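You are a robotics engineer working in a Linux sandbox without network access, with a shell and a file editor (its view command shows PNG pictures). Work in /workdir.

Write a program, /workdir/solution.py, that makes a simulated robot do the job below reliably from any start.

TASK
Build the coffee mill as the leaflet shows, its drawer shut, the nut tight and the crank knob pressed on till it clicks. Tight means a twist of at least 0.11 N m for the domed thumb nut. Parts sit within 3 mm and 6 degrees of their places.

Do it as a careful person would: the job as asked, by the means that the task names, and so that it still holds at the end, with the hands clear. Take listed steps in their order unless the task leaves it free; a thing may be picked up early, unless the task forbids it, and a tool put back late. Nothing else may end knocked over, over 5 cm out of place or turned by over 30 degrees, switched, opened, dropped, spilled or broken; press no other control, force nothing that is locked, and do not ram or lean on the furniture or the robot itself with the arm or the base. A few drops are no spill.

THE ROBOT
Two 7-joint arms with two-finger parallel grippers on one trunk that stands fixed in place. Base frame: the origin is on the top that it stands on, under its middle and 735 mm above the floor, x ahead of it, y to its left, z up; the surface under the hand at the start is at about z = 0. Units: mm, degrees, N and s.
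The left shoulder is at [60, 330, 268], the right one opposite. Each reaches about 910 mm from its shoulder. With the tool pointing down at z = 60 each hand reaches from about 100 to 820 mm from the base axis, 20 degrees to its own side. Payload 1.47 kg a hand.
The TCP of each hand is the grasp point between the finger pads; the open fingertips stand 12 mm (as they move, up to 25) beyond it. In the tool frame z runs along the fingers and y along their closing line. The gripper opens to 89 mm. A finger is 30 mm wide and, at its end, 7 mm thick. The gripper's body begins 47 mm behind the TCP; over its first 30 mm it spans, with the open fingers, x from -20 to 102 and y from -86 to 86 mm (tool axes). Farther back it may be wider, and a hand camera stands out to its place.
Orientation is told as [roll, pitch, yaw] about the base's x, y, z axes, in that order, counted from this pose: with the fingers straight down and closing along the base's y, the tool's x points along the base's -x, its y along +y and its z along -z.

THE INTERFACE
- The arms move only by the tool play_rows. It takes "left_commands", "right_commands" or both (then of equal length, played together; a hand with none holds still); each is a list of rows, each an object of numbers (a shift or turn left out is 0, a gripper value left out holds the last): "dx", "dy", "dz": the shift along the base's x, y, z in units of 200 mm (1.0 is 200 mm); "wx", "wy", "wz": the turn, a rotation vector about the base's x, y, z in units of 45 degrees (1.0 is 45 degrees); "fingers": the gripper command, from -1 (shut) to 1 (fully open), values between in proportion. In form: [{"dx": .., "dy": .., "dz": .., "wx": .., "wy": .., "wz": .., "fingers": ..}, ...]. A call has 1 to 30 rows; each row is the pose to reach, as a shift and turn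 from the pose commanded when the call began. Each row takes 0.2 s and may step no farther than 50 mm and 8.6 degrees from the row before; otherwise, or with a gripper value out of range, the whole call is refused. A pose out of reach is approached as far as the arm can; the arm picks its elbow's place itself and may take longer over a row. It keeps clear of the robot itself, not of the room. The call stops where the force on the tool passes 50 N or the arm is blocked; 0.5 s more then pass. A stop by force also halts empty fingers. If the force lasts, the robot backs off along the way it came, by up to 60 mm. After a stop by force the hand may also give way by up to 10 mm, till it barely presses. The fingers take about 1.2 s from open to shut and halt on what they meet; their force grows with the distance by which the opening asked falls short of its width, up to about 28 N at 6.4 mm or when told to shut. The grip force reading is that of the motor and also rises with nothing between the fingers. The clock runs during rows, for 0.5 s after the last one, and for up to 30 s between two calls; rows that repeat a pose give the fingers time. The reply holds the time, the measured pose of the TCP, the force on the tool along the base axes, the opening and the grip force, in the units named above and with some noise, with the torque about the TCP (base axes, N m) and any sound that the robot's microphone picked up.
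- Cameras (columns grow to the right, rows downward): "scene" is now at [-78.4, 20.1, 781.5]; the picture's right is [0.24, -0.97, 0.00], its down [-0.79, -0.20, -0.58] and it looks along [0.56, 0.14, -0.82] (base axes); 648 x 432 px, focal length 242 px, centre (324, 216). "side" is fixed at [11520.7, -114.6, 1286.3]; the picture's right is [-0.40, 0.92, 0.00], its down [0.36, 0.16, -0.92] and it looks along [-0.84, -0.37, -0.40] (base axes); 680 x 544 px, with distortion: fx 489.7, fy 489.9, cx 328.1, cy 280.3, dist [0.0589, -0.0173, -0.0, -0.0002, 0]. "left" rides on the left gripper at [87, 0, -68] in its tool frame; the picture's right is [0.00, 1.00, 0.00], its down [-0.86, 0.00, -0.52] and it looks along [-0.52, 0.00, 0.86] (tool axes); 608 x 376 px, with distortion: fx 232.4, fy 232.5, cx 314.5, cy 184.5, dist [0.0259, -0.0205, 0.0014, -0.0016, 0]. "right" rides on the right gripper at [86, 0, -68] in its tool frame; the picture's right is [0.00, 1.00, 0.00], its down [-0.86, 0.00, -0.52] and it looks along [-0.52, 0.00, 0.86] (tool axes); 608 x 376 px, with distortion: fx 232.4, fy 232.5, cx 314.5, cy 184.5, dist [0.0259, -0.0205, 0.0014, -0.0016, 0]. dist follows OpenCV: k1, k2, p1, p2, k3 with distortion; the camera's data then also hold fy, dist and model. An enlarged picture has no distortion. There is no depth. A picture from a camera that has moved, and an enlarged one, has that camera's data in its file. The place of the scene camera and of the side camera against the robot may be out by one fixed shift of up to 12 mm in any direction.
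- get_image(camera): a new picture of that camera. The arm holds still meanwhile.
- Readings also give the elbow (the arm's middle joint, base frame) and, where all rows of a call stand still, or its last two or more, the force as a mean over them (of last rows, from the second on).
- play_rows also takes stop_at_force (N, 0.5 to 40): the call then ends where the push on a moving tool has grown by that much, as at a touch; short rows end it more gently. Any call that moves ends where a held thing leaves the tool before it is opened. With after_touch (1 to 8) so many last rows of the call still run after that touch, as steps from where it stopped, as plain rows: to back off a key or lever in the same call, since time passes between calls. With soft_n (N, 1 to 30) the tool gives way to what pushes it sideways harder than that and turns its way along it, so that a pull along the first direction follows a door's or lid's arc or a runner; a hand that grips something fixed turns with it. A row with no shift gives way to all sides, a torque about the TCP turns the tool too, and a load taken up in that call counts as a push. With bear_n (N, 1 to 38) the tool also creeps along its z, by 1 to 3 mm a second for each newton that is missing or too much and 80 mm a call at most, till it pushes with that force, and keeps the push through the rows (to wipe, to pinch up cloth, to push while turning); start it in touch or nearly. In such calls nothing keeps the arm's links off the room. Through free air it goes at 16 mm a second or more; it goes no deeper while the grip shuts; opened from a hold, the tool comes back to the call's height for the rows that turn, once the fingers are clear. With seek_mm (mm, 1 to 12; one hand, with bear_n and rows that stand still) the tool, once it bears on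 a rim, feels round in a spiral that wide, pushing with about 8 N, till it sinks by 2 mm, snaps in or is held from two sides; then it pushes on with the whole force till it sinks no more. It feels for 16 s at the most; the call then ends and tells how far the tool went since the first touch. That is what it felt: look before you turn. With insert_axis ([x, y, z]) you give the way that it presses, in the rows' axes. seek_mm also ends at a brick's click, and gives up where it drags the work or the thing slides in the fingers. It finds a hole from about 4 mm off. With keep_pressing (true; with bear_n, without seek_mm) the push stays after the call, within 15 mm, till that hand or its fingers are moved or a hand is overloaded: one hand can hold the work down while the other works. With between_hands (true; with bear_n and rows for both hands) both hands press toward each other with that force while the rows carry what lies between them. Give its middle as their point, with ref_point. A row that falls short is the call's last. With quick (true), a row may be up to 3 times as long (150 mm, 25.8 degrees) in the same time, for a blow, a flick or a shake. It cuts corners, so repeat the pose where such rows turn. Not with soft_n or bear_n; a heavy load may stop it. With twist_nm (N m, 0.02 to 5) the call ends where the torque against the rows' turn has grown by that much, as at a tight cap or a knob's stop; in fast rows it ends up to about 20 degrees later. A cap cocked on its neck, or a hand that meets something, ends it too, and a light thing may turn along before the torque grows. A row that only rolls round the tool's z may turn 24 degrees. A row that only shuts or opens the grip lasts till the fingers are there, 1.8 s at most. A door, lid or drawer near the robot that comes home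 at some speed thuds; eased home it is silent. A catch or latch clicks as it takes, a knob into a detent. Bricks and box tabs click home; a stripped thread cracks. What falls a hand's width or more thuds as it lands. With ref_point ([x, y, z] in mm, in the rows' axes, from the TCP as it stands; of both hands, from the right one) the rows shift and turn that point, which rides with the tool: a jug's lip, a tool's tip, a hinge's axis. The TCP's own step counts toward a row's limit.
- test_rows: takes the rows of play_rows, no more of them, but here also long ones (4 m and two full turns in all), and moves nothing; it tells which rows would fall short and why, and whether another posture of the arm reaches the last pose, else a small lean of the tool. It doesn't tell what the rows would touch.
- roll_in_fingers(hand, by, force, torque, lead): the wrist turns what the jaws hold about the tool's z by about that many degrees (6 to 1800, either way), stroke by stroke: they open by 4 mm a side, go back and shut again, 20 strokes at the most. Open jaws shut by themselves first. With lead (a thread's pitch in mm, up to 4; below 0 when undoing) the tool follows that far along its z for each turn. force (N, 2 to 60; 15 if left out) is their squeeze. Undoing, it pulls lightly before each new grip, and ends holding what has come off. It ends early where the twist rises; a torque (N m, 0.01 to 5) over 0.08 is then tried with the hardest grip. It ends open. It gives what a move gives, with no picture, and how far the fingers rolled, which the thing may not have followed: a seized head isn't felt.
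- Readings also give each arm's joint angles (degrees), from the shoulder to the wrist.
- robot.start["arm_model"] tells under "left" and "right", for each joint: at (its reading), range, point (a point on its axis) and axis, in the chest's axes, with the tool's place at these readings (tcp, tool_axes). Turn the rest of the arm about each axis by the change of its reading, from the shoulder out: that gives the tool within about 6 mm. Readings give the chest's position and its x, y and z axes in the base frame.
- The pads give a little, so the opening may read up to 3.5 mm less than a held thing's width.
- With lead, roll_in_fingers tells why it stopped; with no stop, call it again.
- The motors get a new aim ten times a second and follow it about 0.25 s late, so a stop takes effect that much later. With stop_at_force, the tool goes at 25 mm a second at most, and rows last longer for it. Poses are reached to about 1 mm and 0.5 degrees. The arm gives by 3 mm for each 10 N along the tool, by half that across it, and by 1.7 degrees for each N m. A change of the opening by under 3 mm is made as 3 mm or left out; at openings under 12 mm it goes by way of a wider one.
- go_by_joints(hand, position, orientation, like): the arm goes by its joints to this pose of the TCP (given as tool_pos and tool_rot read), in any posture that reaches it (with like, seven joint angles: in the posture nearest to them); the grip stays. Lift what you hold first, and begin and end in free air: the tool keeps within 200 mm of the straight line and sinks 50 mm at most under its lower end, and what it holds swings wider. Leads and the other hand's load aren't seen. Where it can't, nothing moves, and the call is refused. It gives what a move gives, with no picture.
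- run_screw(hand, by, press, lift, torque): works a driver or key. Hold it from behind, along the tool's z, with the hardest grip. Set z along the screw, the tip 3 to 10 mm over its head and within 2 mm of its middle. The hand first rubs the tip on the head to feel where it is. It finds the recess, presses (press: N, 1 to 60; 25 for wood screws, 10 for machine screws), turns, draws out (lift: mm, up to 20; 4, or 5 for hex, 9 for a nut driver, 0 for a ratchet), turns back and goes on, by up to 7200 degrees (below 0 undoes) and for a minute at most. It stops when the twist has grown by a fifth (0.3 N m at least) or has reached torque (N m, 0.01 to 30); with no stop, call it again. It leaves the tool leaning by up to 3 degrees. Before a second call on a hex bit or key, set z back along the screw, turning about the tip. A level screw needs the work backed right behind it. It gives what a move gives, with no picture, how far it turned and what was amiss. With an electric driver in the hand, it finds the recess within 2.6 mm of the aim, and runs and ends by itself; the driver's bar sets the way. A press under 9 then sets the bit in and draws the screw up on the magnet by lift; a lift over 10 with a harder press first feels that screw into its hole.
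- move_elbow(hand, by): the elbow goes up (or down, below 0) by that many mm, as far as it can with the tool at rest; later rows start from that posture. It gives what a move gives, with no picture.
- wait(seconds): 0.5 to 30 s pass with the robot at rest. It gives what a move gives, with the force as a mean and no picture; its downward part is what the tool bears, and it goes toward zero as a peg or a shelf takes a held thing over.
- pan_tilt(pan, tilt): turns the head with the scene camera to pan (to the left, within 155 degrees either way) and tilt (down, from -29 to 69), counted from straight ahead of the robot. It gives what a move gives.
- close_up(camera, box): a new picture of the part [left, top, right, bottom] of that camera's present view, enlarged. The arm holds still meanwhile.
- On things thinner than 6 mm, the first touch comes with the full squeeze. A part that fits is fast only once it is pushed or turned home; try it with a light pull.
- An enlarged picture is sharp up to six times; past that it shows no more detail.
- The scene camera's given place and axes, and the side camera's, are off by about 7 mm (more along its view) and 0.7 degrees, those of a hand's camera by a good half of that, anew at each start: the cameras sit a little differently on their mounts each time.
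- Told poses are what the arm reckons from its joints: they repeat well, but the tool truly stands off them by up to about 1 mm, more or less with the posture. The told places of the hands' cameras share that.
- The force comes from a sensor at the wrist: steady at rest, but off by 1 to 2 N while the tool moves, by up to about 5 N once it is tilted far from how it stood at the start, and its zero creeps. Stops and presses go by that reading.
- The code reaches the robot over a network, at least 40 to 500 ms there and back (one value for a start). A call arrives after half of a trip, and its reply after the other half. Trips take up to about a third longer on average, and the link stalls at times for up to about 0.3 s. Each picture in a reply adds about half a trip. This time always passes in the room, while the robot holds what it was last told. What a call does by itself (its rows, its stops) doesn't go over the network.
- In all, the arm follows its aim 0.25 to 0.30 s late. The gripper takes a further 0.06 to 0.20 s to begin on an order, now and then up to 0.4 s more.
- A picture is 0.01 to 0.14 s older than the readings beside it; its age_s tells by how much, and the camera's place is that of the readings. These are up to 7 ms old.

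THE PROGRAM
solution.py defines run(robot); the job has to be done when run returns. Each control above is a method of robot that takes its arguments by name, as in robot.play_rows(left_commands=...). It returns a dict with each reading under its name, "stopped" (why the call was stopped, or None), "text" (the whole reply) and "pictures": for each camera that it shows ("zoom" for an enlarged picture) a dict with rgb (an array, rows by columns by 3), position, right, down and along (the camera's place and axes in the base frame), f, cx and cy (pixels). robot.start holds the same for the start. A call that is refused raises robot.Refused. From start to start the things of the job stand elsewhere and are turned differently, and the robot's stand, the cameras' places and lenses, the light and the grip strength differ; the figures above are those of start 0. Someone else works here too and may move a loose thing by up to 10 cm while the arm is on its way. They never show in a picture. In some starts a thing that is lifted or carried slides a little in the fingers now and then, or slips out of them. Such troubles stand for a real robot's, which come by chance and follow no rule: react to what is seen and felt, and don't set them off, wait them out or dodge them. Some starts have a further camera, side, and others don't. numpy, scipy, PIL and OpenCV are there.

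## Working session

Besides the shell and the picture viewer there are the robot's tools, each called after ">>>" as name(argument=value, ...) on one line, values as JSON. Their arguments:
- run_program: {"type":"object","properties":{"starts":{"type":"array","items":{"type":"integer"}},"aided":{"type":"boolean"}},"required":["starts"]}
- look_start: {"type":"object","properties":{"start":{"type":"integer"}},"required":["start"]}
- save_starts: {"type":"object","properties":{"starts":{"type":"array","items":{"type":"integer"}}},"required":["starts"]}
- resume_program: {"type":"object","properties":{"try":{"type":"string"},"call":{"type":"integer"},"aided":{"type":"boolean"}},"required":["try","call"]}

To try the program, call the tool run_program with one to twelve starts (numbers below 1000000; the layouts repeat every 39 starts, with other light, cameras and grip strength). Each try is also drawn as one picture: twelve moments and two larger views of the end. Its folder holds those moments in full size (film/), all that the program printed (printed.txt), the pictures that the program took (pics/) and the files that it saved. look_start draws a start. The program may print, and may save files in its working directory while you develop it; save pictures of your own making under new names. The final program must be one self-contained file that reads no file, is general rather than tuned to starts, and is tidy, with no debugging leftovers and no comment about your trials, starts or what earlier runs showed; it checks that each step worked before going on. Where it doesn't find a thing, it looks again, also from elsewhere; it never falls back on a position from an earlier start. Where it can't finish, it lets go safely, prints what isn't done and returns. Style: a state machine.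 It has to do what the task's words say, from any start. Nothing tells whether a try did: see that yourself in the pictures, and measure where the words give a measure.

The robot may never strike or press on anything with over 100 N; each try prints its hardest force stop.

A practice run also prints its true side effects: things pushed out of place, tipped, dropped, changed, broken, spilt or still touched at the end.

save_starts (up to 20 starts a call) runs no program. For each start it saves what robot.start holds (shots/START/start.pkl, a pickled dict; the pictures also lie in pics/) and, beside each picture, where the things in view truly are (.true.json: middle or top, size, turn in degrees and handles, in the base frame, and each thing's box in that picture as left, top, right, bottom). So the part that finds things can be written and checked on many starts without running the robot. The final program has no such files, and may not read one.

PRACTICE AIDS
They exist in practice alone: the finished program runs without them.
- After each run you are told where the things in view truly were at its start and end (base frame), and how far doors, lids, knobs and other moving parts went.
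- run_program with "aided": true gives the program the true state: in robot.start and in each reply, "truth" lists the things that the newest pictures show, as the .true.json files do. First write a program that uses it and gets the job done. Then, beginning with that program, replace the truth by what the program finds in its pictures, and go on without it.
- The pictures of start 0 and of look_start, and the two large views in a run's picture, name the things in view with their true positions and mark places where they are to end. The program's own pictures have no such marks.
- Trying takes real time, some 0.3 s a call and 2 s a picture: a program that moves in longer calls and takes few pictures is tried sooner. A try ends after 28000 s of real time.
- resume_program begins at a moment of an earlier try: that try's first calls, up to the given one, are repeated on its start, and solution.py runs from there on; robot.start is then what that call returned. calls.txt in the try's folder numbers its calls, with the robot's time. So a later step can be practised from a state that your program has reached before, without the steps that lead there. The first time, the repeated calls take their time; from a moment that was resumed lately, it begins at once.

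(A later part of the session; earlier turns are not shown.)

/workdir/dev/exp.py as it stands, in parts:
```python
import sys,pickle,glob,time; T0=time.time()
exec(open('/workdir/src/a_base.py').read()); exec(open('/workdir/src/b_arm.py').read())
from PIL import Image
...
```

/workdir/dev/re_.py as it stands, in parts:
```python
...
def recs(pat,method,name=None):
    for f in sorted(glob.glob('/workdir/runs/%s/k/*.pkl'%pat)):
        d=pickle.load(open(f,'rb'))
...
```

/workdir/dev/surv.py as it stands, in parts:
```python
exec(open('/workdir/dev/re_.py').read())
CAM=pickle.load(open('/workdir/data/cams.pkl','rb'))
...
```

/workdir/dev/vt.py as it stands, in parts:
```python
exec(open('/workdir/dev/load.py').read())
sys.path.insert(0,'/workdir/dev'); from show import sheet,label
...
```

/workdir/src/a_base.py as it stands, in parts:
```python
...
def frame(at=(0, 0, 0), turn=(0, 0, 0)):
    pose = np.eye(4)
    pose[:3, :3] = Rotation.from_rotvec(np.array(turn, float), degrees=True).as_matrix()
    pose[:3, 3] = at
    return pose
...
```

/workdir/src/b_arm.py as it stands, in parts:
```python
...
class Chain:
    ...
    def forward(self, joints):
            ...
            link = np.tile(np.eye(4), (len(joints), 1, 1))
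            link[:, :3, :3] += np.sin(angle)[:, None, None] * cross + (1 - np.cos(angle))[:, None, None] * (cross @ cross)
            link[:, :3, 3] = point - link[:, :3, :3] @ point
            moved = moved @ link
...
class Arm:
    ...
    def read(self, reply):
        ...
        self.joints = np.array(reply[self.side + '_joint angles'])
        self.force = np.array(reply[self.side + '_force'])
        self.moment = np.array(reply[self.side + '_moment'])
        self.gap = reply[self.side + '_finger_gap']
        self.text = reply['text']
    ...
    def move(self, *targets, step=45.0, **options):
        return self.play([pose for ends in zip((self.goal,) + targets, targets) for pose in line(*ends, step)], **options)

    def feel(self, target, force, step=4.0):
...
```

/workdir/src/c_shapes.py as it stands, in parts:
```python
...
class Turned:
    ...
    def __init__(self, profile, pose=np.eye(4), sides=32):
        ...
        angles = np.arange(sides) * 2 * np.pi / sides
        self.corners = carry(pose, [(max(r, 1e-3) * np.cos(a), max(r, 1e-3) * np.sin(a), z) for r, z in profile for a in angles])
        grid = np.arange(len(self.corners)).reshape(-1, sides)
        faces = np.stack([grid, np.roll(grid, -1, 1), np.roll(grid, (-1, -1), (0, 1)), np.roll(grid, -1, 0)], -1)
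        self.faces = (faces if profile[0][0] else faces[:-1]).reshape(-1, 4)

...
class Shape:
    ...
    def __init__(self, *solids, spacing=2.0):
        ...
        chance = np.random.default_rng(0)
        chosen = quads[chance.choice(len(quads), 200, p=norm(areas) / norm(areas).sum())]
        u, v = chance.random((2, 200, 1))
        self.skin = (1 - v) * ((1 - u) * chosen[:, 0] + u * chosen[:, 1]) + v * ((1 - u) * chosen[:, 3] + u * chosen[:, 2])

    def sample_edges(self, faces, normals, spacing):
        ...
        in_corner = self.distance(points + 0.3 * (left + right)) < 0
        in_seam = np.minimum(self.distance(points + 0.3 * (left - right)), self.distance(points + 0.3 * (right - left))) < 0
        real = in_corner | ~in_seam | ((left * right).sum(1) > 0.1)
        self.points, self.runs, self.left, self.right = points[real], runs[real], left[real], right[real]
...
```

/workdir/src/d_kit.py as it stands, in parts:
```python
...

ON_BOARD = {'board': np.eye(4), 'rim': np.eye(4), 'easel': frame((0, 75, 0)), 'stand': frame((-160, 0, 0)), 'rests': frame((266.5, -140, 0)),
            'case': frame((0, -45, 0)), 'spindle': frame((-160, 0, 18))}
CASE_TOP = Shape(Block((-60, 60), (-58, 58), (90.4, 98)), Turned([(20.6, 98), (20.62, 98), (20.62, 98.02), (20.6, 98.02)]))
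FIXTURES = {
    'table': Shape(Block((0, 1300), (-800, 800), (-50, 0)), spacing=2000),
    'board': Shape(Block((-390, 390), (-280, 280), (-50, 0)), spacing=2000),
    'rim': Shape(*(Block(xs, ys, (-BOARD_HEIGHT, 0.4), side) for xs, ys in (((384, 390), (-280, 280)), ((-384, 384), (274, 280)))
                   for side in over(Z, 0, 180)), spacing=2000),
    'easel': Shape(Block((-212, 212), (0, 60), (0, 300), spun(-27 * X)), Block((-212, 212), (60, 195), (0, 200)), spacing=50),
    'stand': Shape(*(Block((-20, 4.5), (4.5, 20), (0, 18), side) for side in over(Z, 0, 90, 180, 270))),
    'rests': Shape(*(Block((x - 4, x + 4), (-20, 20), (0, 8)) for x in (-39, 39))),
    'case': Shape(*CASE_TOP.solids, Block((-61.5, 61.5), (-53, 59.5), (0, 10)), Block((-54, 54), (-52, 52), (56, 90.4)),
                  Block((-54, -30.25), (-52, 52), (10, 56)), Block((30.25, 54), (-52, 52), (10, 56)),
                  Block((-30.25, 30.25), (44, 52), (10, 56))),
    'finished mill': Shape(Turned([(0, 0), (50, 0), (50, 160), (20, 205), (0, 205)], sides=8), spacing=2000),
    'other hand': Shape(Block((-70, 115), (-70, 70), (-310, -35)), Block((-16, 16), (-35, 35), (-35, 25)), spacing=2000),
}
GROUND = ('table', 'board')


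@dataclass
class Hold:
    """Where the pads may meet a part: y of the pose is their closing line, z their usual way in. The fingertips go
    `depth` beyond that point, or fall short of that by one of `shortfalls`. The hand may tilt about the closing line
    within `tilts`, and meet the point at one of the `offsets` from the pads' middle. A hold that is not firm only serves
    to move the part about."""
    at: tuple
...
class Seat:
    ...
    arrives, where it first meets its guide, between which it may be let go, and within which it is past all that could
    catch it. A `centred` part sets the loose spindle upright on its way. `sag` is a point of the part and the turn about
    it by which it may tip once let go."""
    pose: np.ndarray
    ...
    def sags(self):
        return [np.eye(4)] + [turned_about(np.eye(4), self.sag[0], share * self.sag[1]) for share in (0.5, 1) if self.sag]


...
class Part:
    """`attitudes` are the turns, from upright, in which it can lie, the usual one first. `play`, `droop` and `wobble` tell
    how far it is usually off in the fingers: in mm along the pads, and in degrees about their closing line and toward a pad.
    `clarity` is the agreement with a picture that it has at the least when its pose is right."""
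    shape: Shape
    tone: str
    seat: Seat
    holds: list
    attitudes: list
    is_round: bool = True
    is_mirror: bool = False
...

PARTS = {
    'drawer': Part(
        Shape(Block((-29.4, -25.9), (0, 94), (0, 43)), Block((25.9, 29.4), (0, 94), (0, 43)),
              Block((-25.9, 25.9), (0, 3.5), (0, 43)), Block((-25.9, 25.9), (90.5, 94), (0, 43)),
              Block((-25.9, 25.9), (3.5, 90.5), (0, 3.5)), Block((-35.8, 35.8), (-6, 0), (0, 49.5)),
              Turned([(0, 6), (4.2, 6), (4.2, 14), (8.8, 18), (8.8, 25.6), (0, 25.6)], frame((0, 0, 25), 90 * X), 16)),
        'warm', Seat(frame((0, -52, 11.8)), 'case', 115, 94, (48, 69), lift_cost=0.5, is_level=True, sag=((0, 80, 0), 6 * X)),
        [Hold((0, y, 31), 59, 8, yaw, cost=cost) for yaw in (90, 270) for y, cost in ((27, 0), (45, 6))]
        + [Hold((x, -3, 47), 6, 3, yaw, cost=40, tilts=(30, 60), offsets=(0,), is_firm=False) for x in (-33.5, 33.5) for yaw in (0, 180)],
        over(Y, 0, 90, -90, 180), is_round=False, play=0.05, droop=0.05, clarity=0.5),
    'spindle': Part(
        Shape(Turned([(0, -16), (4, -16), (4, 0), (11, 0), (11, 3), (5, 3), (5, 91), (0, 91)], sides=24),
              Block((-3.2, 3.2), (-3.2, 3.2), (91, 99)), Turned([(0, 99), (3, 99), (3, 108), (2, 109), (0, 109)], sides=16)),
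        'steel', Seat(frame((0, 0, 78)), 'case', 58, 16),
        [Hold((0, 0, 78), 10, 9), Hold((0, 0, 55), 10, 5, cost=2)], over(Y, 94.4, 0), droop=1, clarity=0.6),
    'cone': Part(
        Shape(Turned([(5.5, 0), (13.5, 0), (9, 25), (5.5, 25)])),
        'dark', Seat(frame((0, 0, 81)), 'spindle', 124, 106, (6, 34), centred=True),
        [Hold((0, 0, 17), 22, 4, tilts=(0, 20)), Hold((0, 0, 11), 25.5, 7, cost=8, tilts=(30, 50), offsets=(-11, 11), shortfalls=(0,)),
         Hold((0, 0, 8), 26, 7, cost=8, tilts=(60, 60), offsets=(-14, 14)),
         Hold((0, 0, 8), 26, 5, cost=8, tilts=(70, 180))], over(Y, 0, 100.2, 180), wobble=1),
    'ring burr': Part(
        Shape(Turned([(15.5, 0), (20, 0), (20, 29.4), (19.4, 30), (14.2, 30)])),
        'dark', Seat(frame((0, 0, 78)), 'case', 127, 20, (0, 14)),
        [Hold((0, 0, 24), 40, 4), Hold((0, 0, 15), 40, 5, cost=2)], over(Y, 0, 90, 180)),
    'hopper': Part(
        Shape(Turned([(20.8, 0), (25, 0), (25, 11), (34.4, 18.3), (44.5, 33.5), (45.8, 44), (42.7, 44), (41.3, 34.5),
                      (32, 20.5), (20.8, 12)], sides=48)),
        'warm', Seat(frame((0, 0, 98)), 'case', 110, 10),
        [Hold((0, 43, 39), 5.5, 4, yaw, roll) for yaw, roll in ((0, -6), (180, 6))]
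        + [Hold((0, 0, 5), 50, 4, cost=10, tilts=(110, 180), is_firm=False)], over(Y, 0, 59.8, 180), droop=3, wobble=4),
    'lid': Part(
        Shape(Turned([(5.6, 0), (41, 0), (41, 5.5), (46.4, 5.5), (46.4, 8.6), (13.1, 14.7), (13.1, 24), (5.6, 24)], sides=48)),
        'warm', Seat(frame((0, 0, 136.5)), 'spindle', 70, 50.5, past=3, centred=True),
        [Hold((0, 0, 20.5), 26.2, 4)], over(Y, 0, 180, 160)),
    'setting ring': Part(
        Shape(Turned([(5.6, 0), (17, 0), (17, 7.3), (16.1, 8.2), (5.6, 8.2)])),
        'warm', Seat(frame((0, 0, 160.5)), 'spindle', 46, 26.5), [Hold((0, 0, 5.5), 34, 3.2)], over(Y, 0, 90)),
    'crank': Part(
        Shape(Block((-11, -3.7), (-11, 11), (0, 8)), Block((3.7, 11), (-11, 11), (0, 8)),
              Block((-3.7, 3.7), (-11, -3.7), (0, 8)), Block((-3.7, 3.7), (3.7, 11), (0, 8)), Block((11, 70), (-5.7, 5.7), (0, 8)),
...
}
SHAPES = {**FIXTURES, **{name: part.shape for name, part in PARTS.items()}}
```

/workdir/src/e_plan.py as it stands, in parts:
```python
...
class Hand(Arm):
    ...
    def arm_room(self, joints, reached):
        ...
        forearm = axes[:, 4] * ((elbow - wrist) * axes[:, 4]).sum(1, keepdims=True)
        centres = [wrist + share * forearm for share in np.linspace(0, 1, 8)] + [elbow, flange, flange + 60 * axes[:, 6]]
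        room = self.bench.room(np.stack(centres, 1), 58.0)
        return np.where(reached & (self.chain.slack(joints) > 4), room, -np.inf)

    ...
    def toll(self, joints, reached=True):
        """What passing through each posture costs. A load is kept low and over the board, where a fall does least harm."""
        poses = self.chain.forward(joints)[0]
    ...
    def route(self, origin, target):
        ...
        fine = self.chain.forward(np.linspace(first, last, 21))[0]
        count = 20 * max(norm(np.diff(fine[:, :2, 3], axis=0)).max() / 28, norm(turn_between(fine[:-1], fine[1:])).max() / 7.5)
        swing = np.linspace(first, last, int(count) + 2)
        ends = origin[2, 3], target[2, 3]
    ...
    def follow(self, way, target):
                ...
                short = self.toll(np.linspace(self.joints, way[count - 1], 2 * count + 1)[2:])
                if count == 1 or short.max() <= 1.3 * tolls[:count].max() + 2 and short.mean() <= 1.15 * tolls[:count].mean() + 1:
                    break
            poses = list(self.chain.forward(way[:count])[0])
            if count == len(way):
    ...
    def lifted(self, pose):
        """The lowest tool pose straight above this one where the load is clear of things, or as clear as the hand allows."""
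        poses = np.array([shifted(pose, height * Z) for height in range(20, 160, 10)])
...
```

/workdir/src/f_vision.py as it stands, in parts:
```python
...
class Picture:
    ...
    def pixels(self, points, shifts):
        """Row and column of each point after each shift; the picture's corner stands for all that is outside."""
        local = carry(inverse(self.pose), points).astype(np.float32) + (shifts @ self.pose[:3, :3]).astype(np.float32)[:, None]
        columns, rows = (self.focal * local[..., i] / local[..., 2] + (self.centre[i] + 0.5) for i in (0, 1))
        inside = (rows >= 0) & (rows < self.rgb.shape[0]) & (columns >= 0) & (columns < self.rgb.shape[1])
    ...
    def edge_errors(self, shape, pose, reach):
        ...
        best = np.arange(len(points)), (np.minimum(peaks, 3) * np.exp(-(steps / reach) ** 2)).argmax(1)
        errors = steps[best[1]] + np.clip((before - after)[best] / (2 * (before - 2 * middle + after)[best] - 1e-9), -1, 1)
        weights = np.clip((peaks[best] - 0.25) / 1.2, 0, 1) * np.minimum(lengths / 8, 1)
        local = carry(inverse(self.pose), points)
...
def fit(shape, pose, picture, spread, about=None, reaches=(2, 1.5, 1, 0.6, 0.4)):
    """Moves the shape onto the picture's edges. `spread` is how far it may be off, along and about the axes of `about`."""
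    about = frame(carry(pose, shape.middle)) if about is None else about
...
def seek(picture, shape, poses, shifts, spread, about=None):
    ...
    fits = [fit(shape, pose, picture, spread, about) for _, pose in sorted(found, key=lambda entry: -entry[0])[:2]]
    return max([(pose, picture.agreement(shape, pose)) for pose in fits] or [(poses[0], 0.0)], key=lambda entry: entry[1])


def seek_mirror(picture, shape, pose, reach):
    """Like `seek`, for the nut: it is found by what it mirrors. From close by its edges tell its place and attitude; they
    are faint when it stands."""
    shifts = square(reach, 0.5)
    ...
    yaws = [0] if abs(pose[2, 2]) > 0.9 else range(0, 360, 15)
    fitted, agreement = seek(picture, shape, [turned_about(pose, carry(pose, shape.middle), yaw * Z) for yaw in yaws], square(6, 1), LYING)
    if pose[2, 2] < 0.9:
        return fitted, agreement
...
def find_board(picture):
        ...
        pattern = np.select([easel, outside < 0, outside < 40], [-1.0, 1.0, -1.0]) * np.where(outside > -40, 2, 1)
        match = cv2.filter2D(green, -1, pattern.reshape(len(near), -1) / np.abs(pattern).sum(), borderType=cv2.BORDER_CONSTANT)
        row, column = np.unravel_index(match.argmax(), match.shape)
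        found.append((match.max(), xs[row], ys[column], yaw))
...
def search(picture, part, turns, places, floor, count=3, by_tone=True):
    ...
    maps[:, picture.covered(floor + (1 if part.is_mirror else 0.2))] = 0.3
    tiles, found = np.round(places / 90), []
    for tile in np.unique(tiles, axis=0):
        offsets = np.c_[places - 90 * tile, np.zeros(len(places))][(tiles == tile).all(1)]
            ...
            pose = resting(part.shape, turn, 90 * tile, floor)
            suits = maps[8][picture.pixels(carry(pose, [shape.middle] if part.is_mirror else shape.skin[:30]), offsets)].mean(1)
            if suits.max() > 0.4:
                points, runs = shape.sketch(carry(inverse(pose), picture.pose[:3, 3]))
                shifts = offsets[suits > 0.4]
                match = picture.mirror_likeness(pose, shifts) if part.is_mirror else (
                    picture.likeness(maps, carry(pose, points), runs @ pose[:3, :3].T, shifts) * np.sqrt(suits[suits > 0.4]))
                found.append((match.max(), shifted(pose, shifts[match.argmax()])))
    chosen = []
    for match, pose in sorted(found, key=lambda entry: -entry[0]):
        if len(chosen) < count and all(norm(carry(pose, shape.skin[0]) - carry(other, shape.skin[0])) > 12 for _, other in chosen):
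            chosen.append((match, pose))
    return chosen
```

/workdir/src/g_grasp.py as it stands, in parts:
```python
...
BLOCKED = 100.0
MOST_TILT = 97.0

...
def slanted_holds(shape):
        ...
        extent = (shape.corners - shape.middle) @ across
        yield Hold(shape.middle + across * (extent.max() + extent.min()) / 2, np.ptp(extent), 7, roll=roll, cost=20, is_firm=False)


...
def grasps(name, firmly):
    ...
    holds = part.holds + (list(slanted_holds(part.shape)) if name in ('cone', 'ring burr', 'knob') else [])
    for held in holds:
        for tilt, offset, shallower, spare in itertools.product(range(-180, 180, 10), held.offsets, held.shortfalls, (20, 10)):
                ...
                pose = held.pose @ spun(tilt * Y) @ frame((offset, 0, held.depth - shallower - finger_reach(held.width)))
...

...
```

```bash
cd /workdir && rm -rf /tmp/src_before && cp -r src /tmp/src_before && cat > /tmp/e.py <<'EOF'
exec(open('/workdir/dev/ed.py').read())
F='b_arm.py'
sub(F, """            link[:, :3, :3] += np.sin(angle)[:, None, None] * cross + (1 - np.cos(angle))[:, None, None] * (cross @ cross)
""", """            sin, cos = np.sin(angle)[:, None, None], np.cos(angle)[:, None, None]
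            link[:, :3, :3] += sin * cross + (1 - cos) * (cross @ cross)
""")
sub(F, """        return self.play([pose for ends in zip((self.goal,) + targets, targets) for pose in line(*ends, step)], **options)
""", """        poses = [pose for ends in zip((self.goal,) + targets, targets) for pose in line(*ends, step)]
        return self.play(poses, **options)
""")
sub(F, """        self.force = np.array(reply[self.side + '_force'])
        self.moment = np.array(reply[self.side + '_moment'])
""", "")
F='c_shapes.py'
sub(F, """        self.corners = carry(pose, [(max(r, 1e-3) * np.cos(a), max(r, 1e-3) * np.sin(a), z) for r, z in profile for a in angles])
        grid = np.arange(len(self.corners)).reshape(-1, sides)
        faces = np.stack([grid, np.roll(grid, -1, 1), np.roll(grid, (-1, -1), (0, 1)), np.roll(grid, -1, 0)], -1)
""", """        rings = [(max(radius, 1e-3), z) for radius, z in profile]
        self.corners = carry(pose, [(r * np.cos(angle), r * np.sin(angle), z) for r, z in rings for angle in angles])
        mesh = np.arange(len(self.corners)).reshape(-1, sides)
        faces = np.stack([mesh, np.roll(mesh, -1, 1), np.roll(mesh, (-1, -1), (0, 1)), np.roll(mesh, -1, 0)], -1)
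""")
sub(F, """        chosen = quads[chance.choice(len(quads), 200, p=norm(areas) / norm(areas).sum())]
""", """        a, b, c, d = quads[chance.choice(len(quads), 200, p=norm(areas) / norm(areas).sum())].transpose(1, 0, 2)
""")
sub(F, """(1 - v) * ((1 - u) * chosen[:, 0] + u * chosen[:, 1]) + v * ((1 - u) * chosen[:, 3] + u * chosen[:, 2])""",
 """(1 - v) * ((1 - u) * a + u * b) + v * ((1 - u) * d + u * c)""")
sub(F, """        in_seam = np.minimum(self.distance(points + 0.3 * (left - right)), self.distance(points + 0.3 * (right - left))) < 0
""", """        aside = 0.3 * (left - right)
        in_seam = np.minimum(self.distance(points + aside), self.distance(points - aside)) < 0
""")
F='d_kit.py'
sub(F, '''    `depth` beyond that point, or fall short of that by one of `shortfalls`. The hand may tilt about the closing line
    within `tilts`, and meet the point at one of the `offsets` from the pads' middle. A hold that is not firm only serves
    to move the part about."""''', '''    `depth` beyond that point, or fall short of that by one of `shortfalls`. The hand may tilt about the closing line
    within `tilts`, and meet the point at one of the `offsets` from the pads' middle. A hold that is not firm only
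    serves to move the part about."""''')
sub(F, '''    catch it. A `centred` part sets the loose spindle upright on its way. `sag` is a point of the part and the turn about
    it by which it may tip once let go."""''', '''    catch it. A `centred` part sets the loose spindle upright on its way. `sag` is a point of the part and the turn
    about it by which it may tip once let go."""''')
sub(F, """        return [np.eye(4)] + [turned_about(np.eye(4), self.sag[0], share * self.sag[1]) for share in (0.5, 1) if self.sag]
""", """        tipped = [turned_about(np.eye(4), self.sag[0], share * self.sag[1]) for share in (0.5, 1) if self.sag]
        return [np.eye(4)] + tipped
""")
sub(F, '''    """`attitudes` are the turns, from upright, in which it can lie, the usual one first. `play`, `droop` and `wobble` tell
    how far it is usually off in the fingers: in mm along the pads, and in degrees about their closing line and toward a pad.
    `clarity` is the agreement with a picture that it has at the least when its pose is right."""''',
'''    """`attitudes` are the turns, from upright, in which it can lie, the usual one first. `play`, `droop` and `wobble`
    tell how far it is usually off in the fingers: in mm along the pads, and in degrees about their closing line and
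    toward a pad. `clarity` is the agreement with a picture that it has at the least when its pose is right."""''')
s=open('/workdir/src/d_kit.py').read()
a=s.index("ON_BOARD = {"); b=s.index("GROUND = (")
s=s[:a]+'''ON_BOARD = {'board': np.eye(4), 'rim': np.eye(4), 'easel': frame((0, 75, 0)), 'stand': frame((-160, 0, 0)),
            'rests': frame((266.5, -140, 0)), 'case': frame((0, -45, 0)), 'spindle': frame((-160, 0, 18))}
CASE_TOP = Shape(Block((-60, 60), (-58, 58), (90.4, 98)),
                 Turned([(20.6, 98), (20.62, 98), (20.62, 98.02), (20.6, 98.02)]))
FIXTURES = {
    'table': Shape(Block((0, 1300), (-800, 800), (-50, 0)), spacing=2000),
    'board': Shape(Block((-390, 390), (-280, 280), (-50, 0)), spacing=2000),
    'rim': Shape(*(Block(xs, ys, (-BOARD_HEIGHT, 0.4), side)
                   for xs, ys in (((384, 390), (-280, 280)), ((-384, 384), (274, 280))) for side in over(Z, 0, 180)),
                 spacing=2000),
    'easel': Shape(Block((-212, 212), (0, 60), (0, 300), spun(-27 * X)), Block((-212, 212), (60, 195), (0, 200)),
                   spacing=50),
    'stand': Shape(*(Block((-20, 4.5), (4.5, 20), (0, 18), side) for side in over(Z, 0, 90, 180, 270))),
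    'rests': Shape(*(Block((x - 4, x + 4), (-20, 20), (0, 8)) for x in (-39, 39))),
    'case': Shape(*CASE_TOP.solids, Block((-61.5, 61.5), (-53, 59.5), (0, 10)), Block((-54, 54), (-52, 52), (56, 90.4)),
                  Block((-54, -30.25), (-52, 52), (10, 56)), Block((30.25, 54), (-52, 52), (10, 56)),
                  Block((-30.25, 30.25), (44, 52), (10, 56))),
    'finished mill': Shape(Turned([(0, 0), (50, 0), (50, 160), (20, 205), (0, 205)], sides=8), spacing=2000),
    'other hand': Shape(Block((-70, 115), (-70, 70), (-310, -35)), Block((-16, 16), (-35, 35), (-35, 25)),
                        spacing=2000),
}
'''+s[b:]
a=s.index("PARTS = {"); b=s.index("SHAPES = {")
s=s[:a]+'''PARTS = {
    'drawer': Part(
        shape=Shape(Block((-29.4, -25.9), (0, 94), (0, 43)), Block((25.9, 29.4), (0, 94), (0, 43)),
                    Block((-25.9, 25.9), (0, 3.5), (0, 43)), Block((-25.9, 25.9), (90.5, 94), (0, 43)),
                    Block((-25.9, 25.9), (3.5, 90.5), (0, 3.5)), Block((-35.8, 35.8), (-6, 0), (0, 49.5)),
                    Turned([(0, 6), (4.2, 6), (4.2, 14), (8.8, 18), (8.8, 25.6), (0, 25.6)],
                           frame((0, 0, 25), 90 * X), 16)),
        seat=Seat(frame((0, -52, 11.8)), 'case', 115, 94, (48, 69), lift_cost=0.5, is_level=True,
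                  sag=((0, 80, 0), 6 * X)),
        holds=[*(Hold((0, y, 31), 59, 8, yaw, cost=cost) for yaw in (90, 270) for y, cost in ((27, 0), (45, 6))),
               *(Hold((x, -3, 47), 6, 3, yaw, cost=40, tilts=(30, 60), offsets=(0,), is_firm=False)
                 for x in (-33.5, 33.5) for yaw in (0, 180))],
        attitudes=over(Y, 0, 90, -90, 180), tone='warm', is_round=False, play=0.05, droop=0.05, clarity=0.5),
    'spindle': Part(
        shape=Shape(Turned([(0, -16), (4, -16), (4, 0), (11, 0), (11, 3), (5, 3), (5, 91), (0, 91)], sides=24),
                    Block((-3.2, 3.2), (-3.2, 3.2), (91, 99)),
                    Turned([(0, 99), (3, 99), (3, 108), (2, 109), (0, 109)], sides=16)),
        seat=Seat(frame((0, 0, 78)), 'case', 58, 16),
        holds=[Hold((0, 0, 78), 10, 9), Hold((0, 0, 55), 10, 5, cost=2)],
        attitudes=over(Y, 94.4, 0), tone='steel', droop=1, clarity=0.6),
    'cone': Part(
        shape=Shape(Turned([(5.5, 0), (13.5, 0), (9, 25), (5.5, 25)])),
        seat=Seat(frame((0, 0, 81)), 'spindle', 124, 106, (6, 34), centred=True),
        holds=[Hold((0, 0, 17), 22, 4, tilts=(0, 20)),
               Hold((0, 0, 11), 25.5, 7, cost=8, tilts=(30, 50), offsets=(-11, 11), shortfalls=(0,)),
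               Hold((0, 0, 8), 26, 7, cost=8, tilts=(60, 60), offsets=(-14, 14)),
               Hold((0, 0, 8), 26, 5, cost=8, tilts=(70, 180))],
        attitudes=over(Y, 0, 100.2, 180), tone='dark', wobble=1),
    'ring burr': Part(
        shape=Shape(Turned([(15.5, 0), (20, 0), (20, 29.4), (19.4, 30), (14.2, 30)])),
        seat=Seat(frame((0, 0, 78)), 'case', 127, 20, (0, 14)),
        holds=[Hold((0, 0, 24), 40, 4), Hold((0, 0, 15), 40, 5, cost=2)],
        attitudes=over(Y, 0, 90, 180), tone='dark'),
    'hopper': Part(
        shape=Shape(Turned([(20.8, 0), (25, 0), (25, 11), (34.4, 18.3), (44.5, 33.5), (45.8, 44), (42.7, 44),
                            (41.3, 34.5), (32, 20.5), (20.8, 12)], sides=48)),
        seat=Seat(frame((0, 0, 98)), 'case', 110, 10),
        holds=[Hold((0, 43, 39), 5.5, 4, 0, -6), Hold((0, 43, 39), 5.5, 4, 180, 6),
               Hold((0, 0, 5), 50, 4, cost=10, tilts=(110, 180), is_firm=False)],
        attitudes=over(Y, 0, 59.8, 180), tone='warm', droop=3, wobble=4),
    'lid': Part(
        shape=Shape(Turned([(5.6, 0), (41, 0), (41, 5.5), (46.4, 5.5), (46.4, 8.6), (13.1, 14.7), (13.1, 24),
                            (5.6, 24)], sides=48)),
        seat=Seat(frame((0, 0, 136.5)), 'spindle', 70, 50.5, past=3, centred=True),
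        holds=[Hold((0, 0, 20.5), 26.2, 4)],
        attitudes=over(Y, 0, 180, 160), tone='warm'),
    'setting ring': Part(
        shape=Shape(Turned([(5.6, 0), (17, 0), (17, 7.3), (16.1, 8.2), (5.6, 8.2)])),
        seat=Seat(frame((0, 0, 160.5)), 'spindle', 46, 26.5),
        holds=[Hold((0, 0, 5.5), 34, 3.2)],
        attitudes=over(Y, 0, 90), tone='warm'),
    'crank': Part(
        shape=Shape(Block((-11, -3.7), (-11, 11), (0, 8)), Block((3.7, 11), (-11, 11), (0, 8)),
                    Block((-3.7, 3.7), (-11, -3.7), (0, 8)), Block((-3.7, 3.7), (3.7, 11), (0, 8)),
                    Block((11, 70), (-5.7, 5.7), (0, 8)),
                    Turned([(0, 0), (10, 0), (10, 8), (3.5, 8), (3.5, 25), (0, 25)], frame((CRANK_ARM, 0, 0)), 24)),
        seat=Seat(frame((0, 0, 169)), 'spindle', 38, 18, sag=((9, 0, 0), 10 * Y)),
        holds=[*(Hold((x, 0, 5.5), width, 3.2, yaw, cost=cost)
                 for yaw in (0, 180) for x, width, cost in ((0, 22, 0), (34, 11.4, 8))),
               *(Hold((CRANK_ARM, 0, 17), 7, 5, yaw, cost=20, is_firm=False) for yaw in range(0, 360, 30))],
        attitudes=over(X, 0, 30, -30, 90, -90), tone='warm', is_round=False, droop=3, clarity=0.8),
    'nut': Part(
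        shape=Shape(Turned([(0, 10), (4, 10), (4, 0), (11.2, 0), (11.2, 12), (9.5, 16), (5.3, 19), (0, 20)])),
        seat=Seat(frame((0, 0, 183)), 'spindle', 22, 4, past=2.5),
        holds=[Hold((0, 0, 9), 22.4, 5)],
        attitudes=over(Y, 0, 88, 180), tone='steel', is_mirror=True, clarity=0.6),
    'knob': Part(
        shape=Shape(Turned([(3.6, 0), (8.65, 0), (8.65, 5.6), (13.1, 19.5), (13.6, 26.2), (10.1, 35), (0.01, 35),
                            (0.01, 18), (3.6, 18)])),
        seat=Seat(frame((CRANK_ARM, 0, 178.5)), 'crank', 32, 15.5, past=8),
        holds=[Hold((0, 0, 23), 27, 8)],
        attitudes=over(Y, 77.4, 0, 180), tone='red', droop=2, wobble=3, clarity=0.6),
}
'''+s[b:]
s=s.replace('''    shape: Shape
    tone: str
    seat: Seat
    holds: list
    attitudes: list
''','''    shape: Shape
    seat: Seat
    holds: list
    attitudes: list
    tone: str
''')
open('/workdir/src/d_kit.py','w').write(s)
F='e_plan.py'
sub(F, """        centres = [wrist + share * forearm for share in np.linspace(0, 1, 8)] + [elbow, flange, flange + 60 * axes[:, 6]]
""", """        centres = [wrist + share * forearm for share in np.linspace(0, 1, 8)]
        centres += [elbow, flange, flange + 60 * axes[:, 6]]
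""")
sub(F, "What passing through each posture costs. A load is kept low and over the board, where a fall does least harm.", "What passing each posture costs. A load is kept low and over the board, where a fall does least harm.")
sub(F, """        count = 20 * max(norm(np.diff(fine[:, :2, 3], axis=0)).max() / 28, norm(turn_between(fine[:-1], fine[1:])).max() / 7.5)
""", """        shift, turn = norm(np.diff(fine[:, :2, 3], axis=0)).max(), norm(turn_between(fine[:-1], fine[1:])).max()
        count = 20 * max(shift / 28, turn / 7.5)
""")
sub(F, """                if count == 1 or short.max() <= 1.3 * tolls[:count].max() + 2 and short.mean() <= 1.15 * tolls[:count].mean() + 1:
                    break
""", """                if short.max() <= 1.3 * tolls[:count].max() + 2 and short.mean() <= 1.15 * tolls[:count].mean() + 1:
                    break
""")
sub(F, "The lowest tool pose straight above this one where the load is clear of things, or as clear as the hand allows.", "The lowest tool pose straight above this one where the load is as clear of things as the hand allows.")
F='f_vision.py'
sub(F, """        local = carry(inverse(self.pose), points).astype(np.float32) + (shifts @ self.pose[:3, :3]).astype(np.float32)[:, None]
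""", """        local = np.float32(carry(inverse(self.pose), points)) + np.float32(shifts @ self.pose[:3, :3])[:, None]
""")
sub(F, """        errors = steps[best[1]] + np.clip((before - after)[best] / (2 * (before - 2 * middle + after)[best] - 1e-9), -1, 1)
""", """        bend = (before - 2 * middle + after)[best]
        errors = steps[best[1]] + np.clip((before - after)[best] / (2 * bend - 1e-9), -1, 1)
""")
sub(F, '''"""Moves the shape onto the picture's edges. `spread` is how far it may be off, along and about the axes of `about`."""''', '''"""Moves the shape onto the picture's edges. It may be off by `spread`, along and about the axes of `about`."""''')
sub(F, """    return max([(pose, picture.agreement(shape, pose)) for pose in fits] or [(poses[0], 0.0)], key=lambda entry: entry[1])
""", """    rated = [(pose, picture.agreement(shape, pose)) for pose in fits]
    return max(rated, key=lambda entry: entry[1], default=(poses[0], 0.0))
""")
sub(F, '''From close by its edges tell its place and attitude; they
    are faint when it stands."""''', '''From close by its edges tell its place and attitude;
    they are faint when it stands."""''')
sub(F, """    fitted, agreement = seek(picture, shape, [turned_about(pose, carry(pose, shape.middle), yaw * Z) for yaw in yaws], square(6, 1), LYING)
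""", """    poses = [turned_about(pose, carry(pose, shape.middle), yaw * Z) for yaw in yaws]
    fitted, agreement = seek(picture, shape, poses, square(6, 1), LYING)
""")
sub(F, """        match = cv2.filter2D(green, -1, pattern.reshape(len(near), -1) / np.abs(pattern).sum(), borderType=cv2.BORDER_CONSTANT)
""", """        kernel = pattern.reshape(len(near), -1) / np.abs(pattern).sum()
        match = cv2.filter2D(green, -1, kernel, borderType=cv2.BORDER_CONSTANT)
""")
sub(F, """            suits = maps[8][picture.pixels(carry(pose, [shape.middle] if part.is_mirror else shape.skin[:30]), offsets)].mean(1)
            if suits.max() > 0.4:
                points, runs = shape.sketch(carry(inverse(pose), picture.pose[:3, 3]))
                shifts = offsets[suits > 0.4]
                match = picture.mirror_likeness(pose, shifts) if part.is_mirror else (
                    picture.likeness(maps, carry(pose, points), runs @ pose[:3, :3].T, shifts) * np.sqrt(suits[suits > 0.4]))
                found.append((match.max(), shifted(pose, shifts[match.argmax()])))
    chosen = []
    for match, pose in sorted(found, key=lambda entry: -entry[0]):
        if len(chosen) < count and all(norm(carry(pose, shape.skin[0]) - carry(other, shape.skin[0])) > 12 for _, other in chosen):
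            chosen.append((match, pose))
    return chosen""", """            suits = maps[8][picture.pixels(carry(pose, probes), offsets)].mean(1)
            shifts, suits = offsets[suits > 0.4], suits[suits > 0.4]
            if not len(shifts):
                continue
            if part.is_mirror:
                match = picture.mirror_likeness(pose, shifts)
            else:
                points, runs = shape.sketch(carry(inverse(pose), picture.pose[:3, 3]))
                match = picture.likeness(maps, carry(pose, points), runs @ pose[:3, :3].T, shifts) * np.sqrt(suits)
            found.append((match.max(), shifted(pose, shifts[match.argmax()])))
    chosen, mark = [], shape.skin[0]
    for match, pose in sorted(found, key=lambda entry: -entry[0]):
        if len(chosen) < count and all(norm(carry(pose, mark) - carry(other, mark)) > 12 for _, other in chosen):
            chosen.append((match, pose))
    return chosen""")
sub(F, """    tiles, found = np.round(places / 90), []
""", """    probes = [shape.middle] if part.is_mirror else shape.skin[:30]
    tiles, found = np.round(places / 90), []
""")
F='g_grasp.py'
sub(F, """        yield Hold(shape.middle + across * (extent.max() + extent.min()) / 2, np.ptp(extent), 7, roll=roll, cost=20, is_firm=False)
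""", """        at = shape.middle + across * (extent.max() + extent.min()) / 2
        yield Hold(at, np.ptp(extent), 7, roll=roll, cost=20, is_firm=False)
""")
sub(F, """    for held in holds:
        for tilt, offset, shallower, spare in itertools.product(range(-180, 180, 10), held.offsets, held.shortfalls, (20, 10)):
            if held.depth - shallower >= 2 and held.tilts[0] <= abs(tilt) <= held.tilts[1] and (held.is_firm or not firmly):
                pose = held.pose @ spun(tilt * Y) @ frame((offset, 0, held.depth - shallower - finger_reach(held.width)))
""", """    for held in (held for held in holds if held.is_firm or not firmly):
        tilts = [tilt for tilt in range(-180, 180, 10) if held.tilts[0] <= abs(tilt) <= held.tilts[1]]
        for tilt, offset, shallower, spare in itertools.product(tilts, held.offsets, held.shortfalls, (20, 10)):
            depth = held.depth - shallower
            if depth >= 2:
                pose = held.pose @ spun(tilt * Y) @ frame((offset, 0, depth - finger_reach(held.width)))
""")
sub(F, "Take `name` at `origin` with the tool at `grasp` in its frame, and let it go at `place`: on the mill, or aside.", "Take `name` at `origin` with the tool at `grasp` in its frame; let it go at `place`, on the mill or aside.")
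sub(F, """            closing, slope = (np.degrees(np.arccos(np.abs(tools[:, :3, axis] @ tool[:3, axis]).clip(0, 1))) for axis in (1, 2))
""", """            cosines = np.abs([tools[:, :3, axis] @ tool[:3, axis] for axis in (1, 2)])
            closing, slope = np.degrees(np.arccos(cosines.clip(0, 1)))
""")
sub(F, "The grasps that the arm can make where the part lies, each at its best turn round the part's axis, and that turn.", "The grasps that the arm can make where the part lies, and the best turn of each round the part's axis.")
sub(F, """        far = [name for name in self.loose('spindle') if norm((middle_of(name, self.bench[name]) - self.hand.chain.shoulder)[:2]) > 740]
""", """        far = [name for name in self.loose('spindle')
               if norm((middle_of(name, self.bench[name]) - self.hand.chain.shoulder)[:2]) > 740]
""")
sub(F, """        return carry(self.bench['case'] @ seat.pose, grid(np.linspace(-24, 24, 5), np.arange(-seat.arrive - 30, -10, 12), [10]))
""", """        lane = grid(np.linspace(-24, 24, 5), np.arange(-seat.arrive - 30, -10, 12), [10])
        return carry(self.bench['case'] @ seat.pose, lane)
""")
sub(F, """            plan.blockers += [other for other in self.loose(name) if self.bench.room(self.drawer_lane(), 20.0, [other]) < 0]
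""", """            lane = self.drawer_lane()
            plan.blockers += [other for other in self.loose(name) if self.bench.room(lane, 20.0, [other]) < 0]
""")
F='h_look.py'
sub(F, """LANDMARKS = {'case': np.array([(29 * x, 28 * y, CASE_HEIGHT + 1) for x, y in grid(range(-2, 3), range(-2, 3)) if 2 in (abs(x), abs(y))]),
             'spindle': grid((-4, 4), (-4, 4), (93, 100, 107)), 'crank': grid((-4, 4), (-4, 4), (10, 17, 24)) + CRANK_ARM * X}
""", """LANDMARKS = {
    'case': np.array([(29 * x, 28 * y, CASE_HEIGHT + 1) for x, y, _ in square(2, 1) if 2 in (abs(x), abs(y))]),
    'spindle': grid((-4, 4), (-4, 4), (93, 100, 107)),
    'crank': grid((-4, 4), (-4, 4), (10, 17, 24)) + CRANK_ARM * X,
}
""")
sub(F, """    return pose if norm(ups[0] - ups[1]) < 1 else resting(part.shape, turn, middle_of(name, pose), floor_under(name, pose))
""", """    if norm(ups[0] - ups[1]) < 1:
        return pose
    return resting(part.shape, turn, middle_of(name, pose), floor_under(name, pose))
""")
sub(F, """        centre = np.clip(self.lens['f'] * local[:2] / max(local[2], 1) + (self.lens['cx'], self.lens['cy']), half, limits - half)
""", """        pixel = self.lens['f'] * local[:2] / max(local[2], 1) + (self.lens['cx'], self.lens['cy'])
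        centre = np.clip(pixel, half, limits - half)
""")
sub(F, """        pose, agreement = seek(picture, Shape(*fingertips(self.hand.gap)), [np.eye(4)], shifts, (5, 5, 5, 0.4, 0.4, 0.4), CAMERA_IN_TOOL)
""", """        tips = Shape(*fingertips(self.hand.gap))
        pose, agreement = seek(picture, tips, [np.eye(4)], shifts, (5, 5, 5, 0.4, 0.4, 0.4), CAMERA_IN_TOOL)
""")
sub(F, """            fitted, agreement = seek(picture, part.shape, poses, shifts, (play, 0.5, 0.02, part.wobble, droop, part.wobble), about)
""", """            spread = play, 0.5, 0.02, part.wobble, droop, part.wobble
            fitted, agreement = seek(picture, part.shape, poses, shifts, spread, about)
""")
sub(F, """        picture = self.shoot(middle_of(name, home @ frame(55 * seat.is_level * seat.back)), 2 * shape.radius + 40, [name])
        shifts = (grid(np.arange(-2, 2.1), np.arange(-2, 2.1), [0])[:, [0, 2, 1] if seat.is_level else [0, 1, 2]][:, None]
                  + np.arange(-1, seat.entry + 3)[:, None] * seat.back).reshape(-1, 3)
        poses = [home @ spun(yaw * Z) @ sag for yaw in (range(-12, 13, 2) if name == 'crank' else [0]) for sag in seat.sags]
""", """        middle = middle_of(name, home @ frame(55 * seat.is_level * seat.back))
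        picture = self.shoot(middle, 2 * shape.radius + 40, [name])
        across = square(2, 1)[:, [0, 2, 1] if seat.is_level else [0, 1, 2]]
        shifts = (across[:, None] + np.arange(-1, seat.entry + 3)[:, None] * seat.back).reshape(-1, 3)
        yaws = range(-12, 13, 2) if name == 'crank' else [0]
        poses = [home @ spun(yaw * Z) @ sag for yaw in yaws for sag in seat.sags]
""")
sub(F, "The pose of a part that lies about there, and its agreement. It is taken to lie flat unless it clearly leans.", "The pose of a part that lies about there, and its agreement. It counts as flat unless it clearly leans.")
sub(F, """        return self.bench.room(points, 0.0, GROUND) > -4 and self.bench.room(points, 0.0, self.bench.keys() - {name, *GROUND}) < 5
""", """        props = self.bench.keys() - {name, *GROUND}
        return self.bench.room(points, 0.0, GROUND) > -4 and self.bench.room(points, 0.0, props) < 5
""")
sub(F, """        areas = carry(board, spots[on_board]), carry(board, spots[~on_board]), carry(self.bench['case'], square(57, 3) + CASE_HEIGHT * Z)
""", """        case_top = carry(self.bench['case'], square(57, 3) + CASE_HEIGHT * Z)
        areas = carry(board, spots[on_board]), carry(board, spots[~on_board]), case_top
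""")
sub(F, """        found = [(match, pose, picture) for picture in pictures for match, pose in self.candidates(picture, name, part.attitudes[:1], True)]
""", """        found = [(match, pose, picture) for picture in pictures
                 for match, pose in self.candidates(picture, name, part.attitudes[:1], True)]
""")
sub(F, "Measures the candidates; gives the one that explains most edges and lies free of other things, and its agreement.", "The candidate that explains most edges and lies free of other things, and its agreement.")
sub(F, """        pose, agreement = self.likeliest(name, self.candidates(self.overview(point), name, attitudes[:1] if part.is_mirror else attitudes)[:4])
""", """        found = self.candidates(self.overview(point), name, attitudes[:1] if part.is_mirror else attitudes)
        pose, agreement = self.likeliest(name, found[:4])
""")
sub(F, """        return self.likeliest(name, [found for attitude in attitudes
                                     for found in search(picture, part, ways_to_lie(name, [attitude]), places, floor, 1, by_tone=False)])
""", """        found = [entry for attitude in attitudes
                 for entry in search(picture, part, ways_to_lie(name, [attitude]), places, floor, 1, by_tone=False)]
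        return self.likeliest(name, found)
""")
sub(F, """        view = Picture(self.lens, self.mount, [(gripper_screen(hand.gap), np.eye(4)), (SHAPES[hand.load], hand.load_pose)])
""", """        screens = (gripper_screen(hand.gap), np.eye(4)), (SHAPES[hand.load], hand.load_pose)
        view = Picture(self.lens, self.mount, screens)
""")
F='i_job.py'
sub(F, """PECKS = [(0, 0), (1, 0), (-1, 0), (0, 0.9), (0, -0.9), (2, 0), (-2, 0), (1.2, 1.1), (-1.2, -1.1), (1.2, -1.1), (-1.2, 1.1), (3.2, 0), (-3.2, 0),
         (0, 1.9), (0, -1.9), (2.5, 1.2), (2.5, -1.2)]""", """PECKS = [(0, 0), (1, 0), (-1, 0), (0, 0.9), (0, -0.9), (2, 0), (-2, 0), (1.2, 1.1), (-1.2, -1.1), (1.2, -1.1),
         (-1.2, 1.1), (3.2, 0), (-3.2, 0), (0, 1.9), (0, -1.9), (2.5, 1.2), (2.5, -1.2)]""")
sub(F, """        return self.bench['crank'] @ inverse(PARTS['crank'].seat.pose) @ PARTS[name].seat.pose if name == 'knob' else pose
""", """        if name == 'knob':
            return self.bench['crank'] @ inverse(PARTS['crank'].seat.pose) @ PARTS[name].seat.pose
        return pose
""")
sub(F, """            pose = np.vstack([np.column_stack([data[key] for key in ('right', 'down', 'along', 'position')]), (0, 0, 0, 1)])
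""", """            pose = np.eye(4)
            pose[:3] = np.column_stack([data[key] for key in ('right', 'down', 'along', 'position')])
""")
sub(F, "Measures the held part and its guide from where the camera sees both, and brings the part before the guide.", "Measures the held part and its guide from where the camera sees both; brings the part before the guide.")
sub(F, """        shifts = grid(np.arange(-160, 121, 20), np.arange(-120, 121, 40), (0, 30, 70, 120)) @ [forward, np.cross(forward, Z), Z]
""", """        axes = forward, np.cross(forward, Z), Z
        shifts = grid(np.arange(-160, 121, 20), np.arange(-120, 121, 40), (0, 30, 70, 120)) @ axes
""")
sub(F, """            way = [shifted(self.tool_for(height), offset) for height in np.linspace(start, end, int((start - end) / 2) + 1)]
""", """            heights = np.linspace(start, end, int((start - end) / 2) + 1)
            way = [shifted(self.tool_for(height), offset) for height in heights]
""")
sub(F, "Pushes the drawer by its knob with the closed fingers, leaning away from the hopper, till a picture shows it home.", "Pushes the drawer by its knob, with the closed hand leaning outward, till a picture shows it home.")
sub(F, """        end = placed(pointing_down(heading(out) + 180, 18), carry(home, DRAWER_KNOB - 10 * Z)) @ frame((15, 0, -finger_reach(0)))
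""", """        tips = placed(pointing_down(heading(out) + 180, 18), carry(home, DRAWER_KNOB - 10 * Z))
        end = tips @ frame((15, 0, -finger_reach(0)))
""")
sub(F, """        hand.move(shifted(end, min(stands_out, 12) * out), step=4, stop_at_force=4) or hand.feel(shifted(end, -3 * out), 3, 1.5)
""", """        if not hand.feel(shifted(end, min(stands_out, 12) * out), 4):
            hand.feel(shifted(end, -3 * out), 3, 1.5)
""")
sub(F, """        turn, spots = placed(task.origin @ task.grasp @ hand.load_pose, (0, 0, 0)), self.planner.free_spots(hand.load)
        places = np.array([resting(SHAPES[hand.load], spin @ turn, spots[task.setbacks % len(spots)], BOARD_HEIGHT) for spin in SPINS])
        task.place = hand.choose(places @ inverse(hand.load_pose), task.opening, self.bench.keys() - set(GROUND)) @ hand.load_pose
""", """        turn, spots = placed(task.origin @ task.grasp @ hand.load_pose, (0, 0, 0)), self.planner.free_spots(hand.load)
        spot = spots[task.setbacks % len(spots)]
        places = np.array([resting(SHAPES[hand.load], spin @ turn, spot, BOARD_HEIGHT) for spin in SPINS])
        tool = hand.choose(places @ inverse(hand.load_pose), task.opening, self.bench.keys() - set(GROUND))
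        task.place = tool @ hand.load_pose
""")
EOF
python3 /tmp/e.py; grep -n '\.force\|\.moment' src/*.py dev/trace.py; awk 'length>120 {print FILENAME":"FNR": "$0}' src/*.py | cut -c5-
```

```text
c_shapes.py:138:     links = [Block((-12, 12), (min(gap / 2, gap / 4 + 7), gap / 2 + 50), (-46, finger_reach(gap) - 39), side) for side in over(Z, 0, 180)]
f_vision.py:194:         step = np.linalg.solve(rates.T @ (rates * trust[:, None]) + np.diag(stiffness), rates.T @ (trust * errors) - stiffness * offset)
g_grasp.py:136:         return Plan(name, self.bench[name], spin @ held.poses[0], held.widths[0], held.openings[0], place @ inverse(spin), lifts[best[1]],
```

```bash
cd /workdir && cat > /tmp/e.py <<'EOF'
exec(open('/workdir/dev/ed.py').read())
sub('c_shapes.py', "(-46, finger_reach(gap) - 39), side) for side in over(Z, 0, 180)]", "(-46, finger_reach(gap) - 39), side)\n             for side in over(Z, 0, 180)]")
sub('f_vision.py', """        step = np.linalg.solve(rates.T @ (rates * trust[:, None]) + np.diag(stiffness), rates.T @ (trust * errors) - stiffness * offset)
""", """        normal = rates.T @ (rates * trust[:, None]) + np.diag(stiffness)
        step = np.linalg.solve(normal, rates.T @ (trust * errors) - stiffness * offset)
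""")
sub('g_grasp.py', """held.openings[0], place @ inverse(spin), lifts[best[1]],
                    blockers, is_final)""", """held.openings[0],
                    place @ inverse(spin), lifts[best[1]], blockers, is_final)""")
EOF
python3 /tmp/e.py; dev/build.sh; cat dev/load.py; head -20 dev/t15.py; cat > /tmp/t.py <<'EOF'
import sys
src=sys.argv[1]
code=open('/workdir/dev/load.py').read().replace('/workdir/src',src)
import builtins; _o=builtins.open
def _open(f,*a,**k):
    if str(f).endswith('dev/load.py'):
        import io; return io.StringIO(code)
    return _o(f,*a,**k)
builtins.open=_open
exec(open('/workdir/dev/re_.py').read()); exec(open('/workdir/dev/ck.py').read())
print('MOST_TILT' in globals(), 'tone' , [f for f in Part.__dataclass_fields__][:3])
seen=set()
for m in ('case','spindle','crank','load','seated','loose'):
    for d in recs('043_start79',m):
        if (m,d['name']) in seen: continue
        seen.add((m,d['name'])); e=eye_of(d); p,a=getattr(e,m)(*d['args']); print(m,d['name'],r1(six(p),2),'%.3f'%a)
for n in (1,2):
    d=pickle.load(open('/workdir/runs/043_start79/k/%03d.pkl'%(n+2),'rb')); e=eye_of(d); pic=e.shoot(0,0)
    for name in ('nut','knob','crank'): print(name,[('%.3f'%m,r1(six(p))) for m,p in e.candidates(pic,name,PARTS[name].attitudes[:1],True)[:2]])
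for name in PARTS: g=grasps(name,False); print(name,len(g.poses),g.poses.sum().round(3),g.costs.sum().round(3),SHAPES[name].skin.sum().round(3),len(SHAPES[name].points))
for c in sorted(glob.glob('/workdir/runs/043_start79/c/*_PLAN.pkl'))[3::4]:
    job=job_at(c[len('/workdir/runs/'):]); st=job.plan(); t=job.task
    print(st,t and (t.name,r1(six(t.grasp)),r1(six(t.place)),t.blockers))
    if st is State.PICK: print(r1(job.hand.route(job.hand.goal,job.bench[t.name]@t.grasp@frame(-65*Z)).sum(0)))
EOF
(OMP_NUM_THREADS=1 python3 /tmp/t.py /tmp/src_before > /tmp/oa.txt 2>&1 &); OMP_NUM_THREADS=1 python3 /tmp/t.py /workdir/src > /tmp/ob.txt 2>&1; sleep 10; wc -l /tmp/o[ab].txt; diff /tmp/oa.txt /tmp/ob.txt; tail -5 /tmp/ob.txt
```

```text
2183 solution.py
import glob,sys,pickle,time,os,json
for _f in sorted(glob.glob('/workdir/src/*.py')): exec(compile(open(_f).read(),_f,'exec'))
np.set_printoptions(suppress=True,precision=2,linewidth=200)
TRUE={'grounds drawer':'drawer','mill spindle':'spindle','cone burr':'cone','ring burr':'ring burr','bean hopper':'hopper','copper hopper lid':'lid','setting ring':'setting ring','mill crank':'crank','domed thumb nut':'nut','wooden crank knob':'knob','coffee mill leaflet':'easel','inlaid mill case':'case','coffee mill board':'board'}
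def start_truth(s):
    T={}
    for f in sorted(glob.glob(f'/workdir/shots/{s%39}/pics/*.true.json')):
        for t in json.load(open(f))['things']:
            if t['name'] in TRUE: T.setdefault(TRUE[t['name']],t)
    return T
exec(open('/workdir/dev/fake.py').read())
def true_bench(s):
    T=start_truth(s); board=frame(T['board']['centre'][:2]+[9],T['board']['yaw']*Z); b=Bench(table=np.eye(4))
    for k,v in ON_BOARD.items(): b[k]=board@v
    for n,p in PARTS.items():
        if n in T and n!='spindle': b[n]=resting(p.shape,spun((0 if p.is_round and n!='knob' else T[n]['yaw']-90*(n=='knob'))*Z)@p.attitudes[0],T[n]['centre'],9)
    return b
def tl(P): return int(round(np.degrees(np.arctan2(-P[2,0],-P[2,2]))))
if __name__=='__main__':
  for s in map(int,sys.argv[1:]):
    b=true_bench(s); R=Fake(s); H=Hand(R,'left' if b['case'][1,3]>0 else 'right',b); built={}; PL=Planner(H,built); o=[]; t=time.time()
    flip=spun(180*Z) if b['case'][0,0]>0 else np.eye(4)
    for n,part in PARTS.items():
        if n not in b: o.append(n+' unseen'); continue
        S=b['case']@(flip if n in('crank','knob') else np.eye(4))@part.seat.pose
        seats=S@SPINS if part.is_round else S[None]
        for k in range(5):
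            pl=PL.to_mill(n,seats,np.zeros(len(seats)))
            if pl and not pl.blockers: break
            m=pl.blockers[0] if pl else n; a=PL.aside(m)
  58 /tmp/oa.txt
  58 /tmp/ob.txt
 116 total
1c1
< True tone ['shape', 'tone', 'seat']
---
> True tone ['shape', 'seat', 'holds']
[37.8 434.3 0.0 1934.2 571.3 1167.9 161.0]
State.PICK ('crank', '[40.0 0.0 27.2 0.0 180.0 0.0]', '[555.3 154.2 178.0 0.0 0.0 180.0]', [])
[87.2 -122.9 0.0 2347.0 337.4 1089.2 560.8]
State.PICK ('nut', '[0.3 1.1 29.8 99.4 -129.5 17.5]', '[554.9 154.8 192.0 0.0 0.0 89.9]', [])
[-423.4 -565.1 0.0 5460.0 367.5 1657.6 -36.6]
```

```bash
cd /workdir && dev/build.sh clean && grep -n 'open(\|truth\|pickle\|os\.' solution.py; cp solution.py /tmp/final_v1.py
```

```text
2074 solution.py
```

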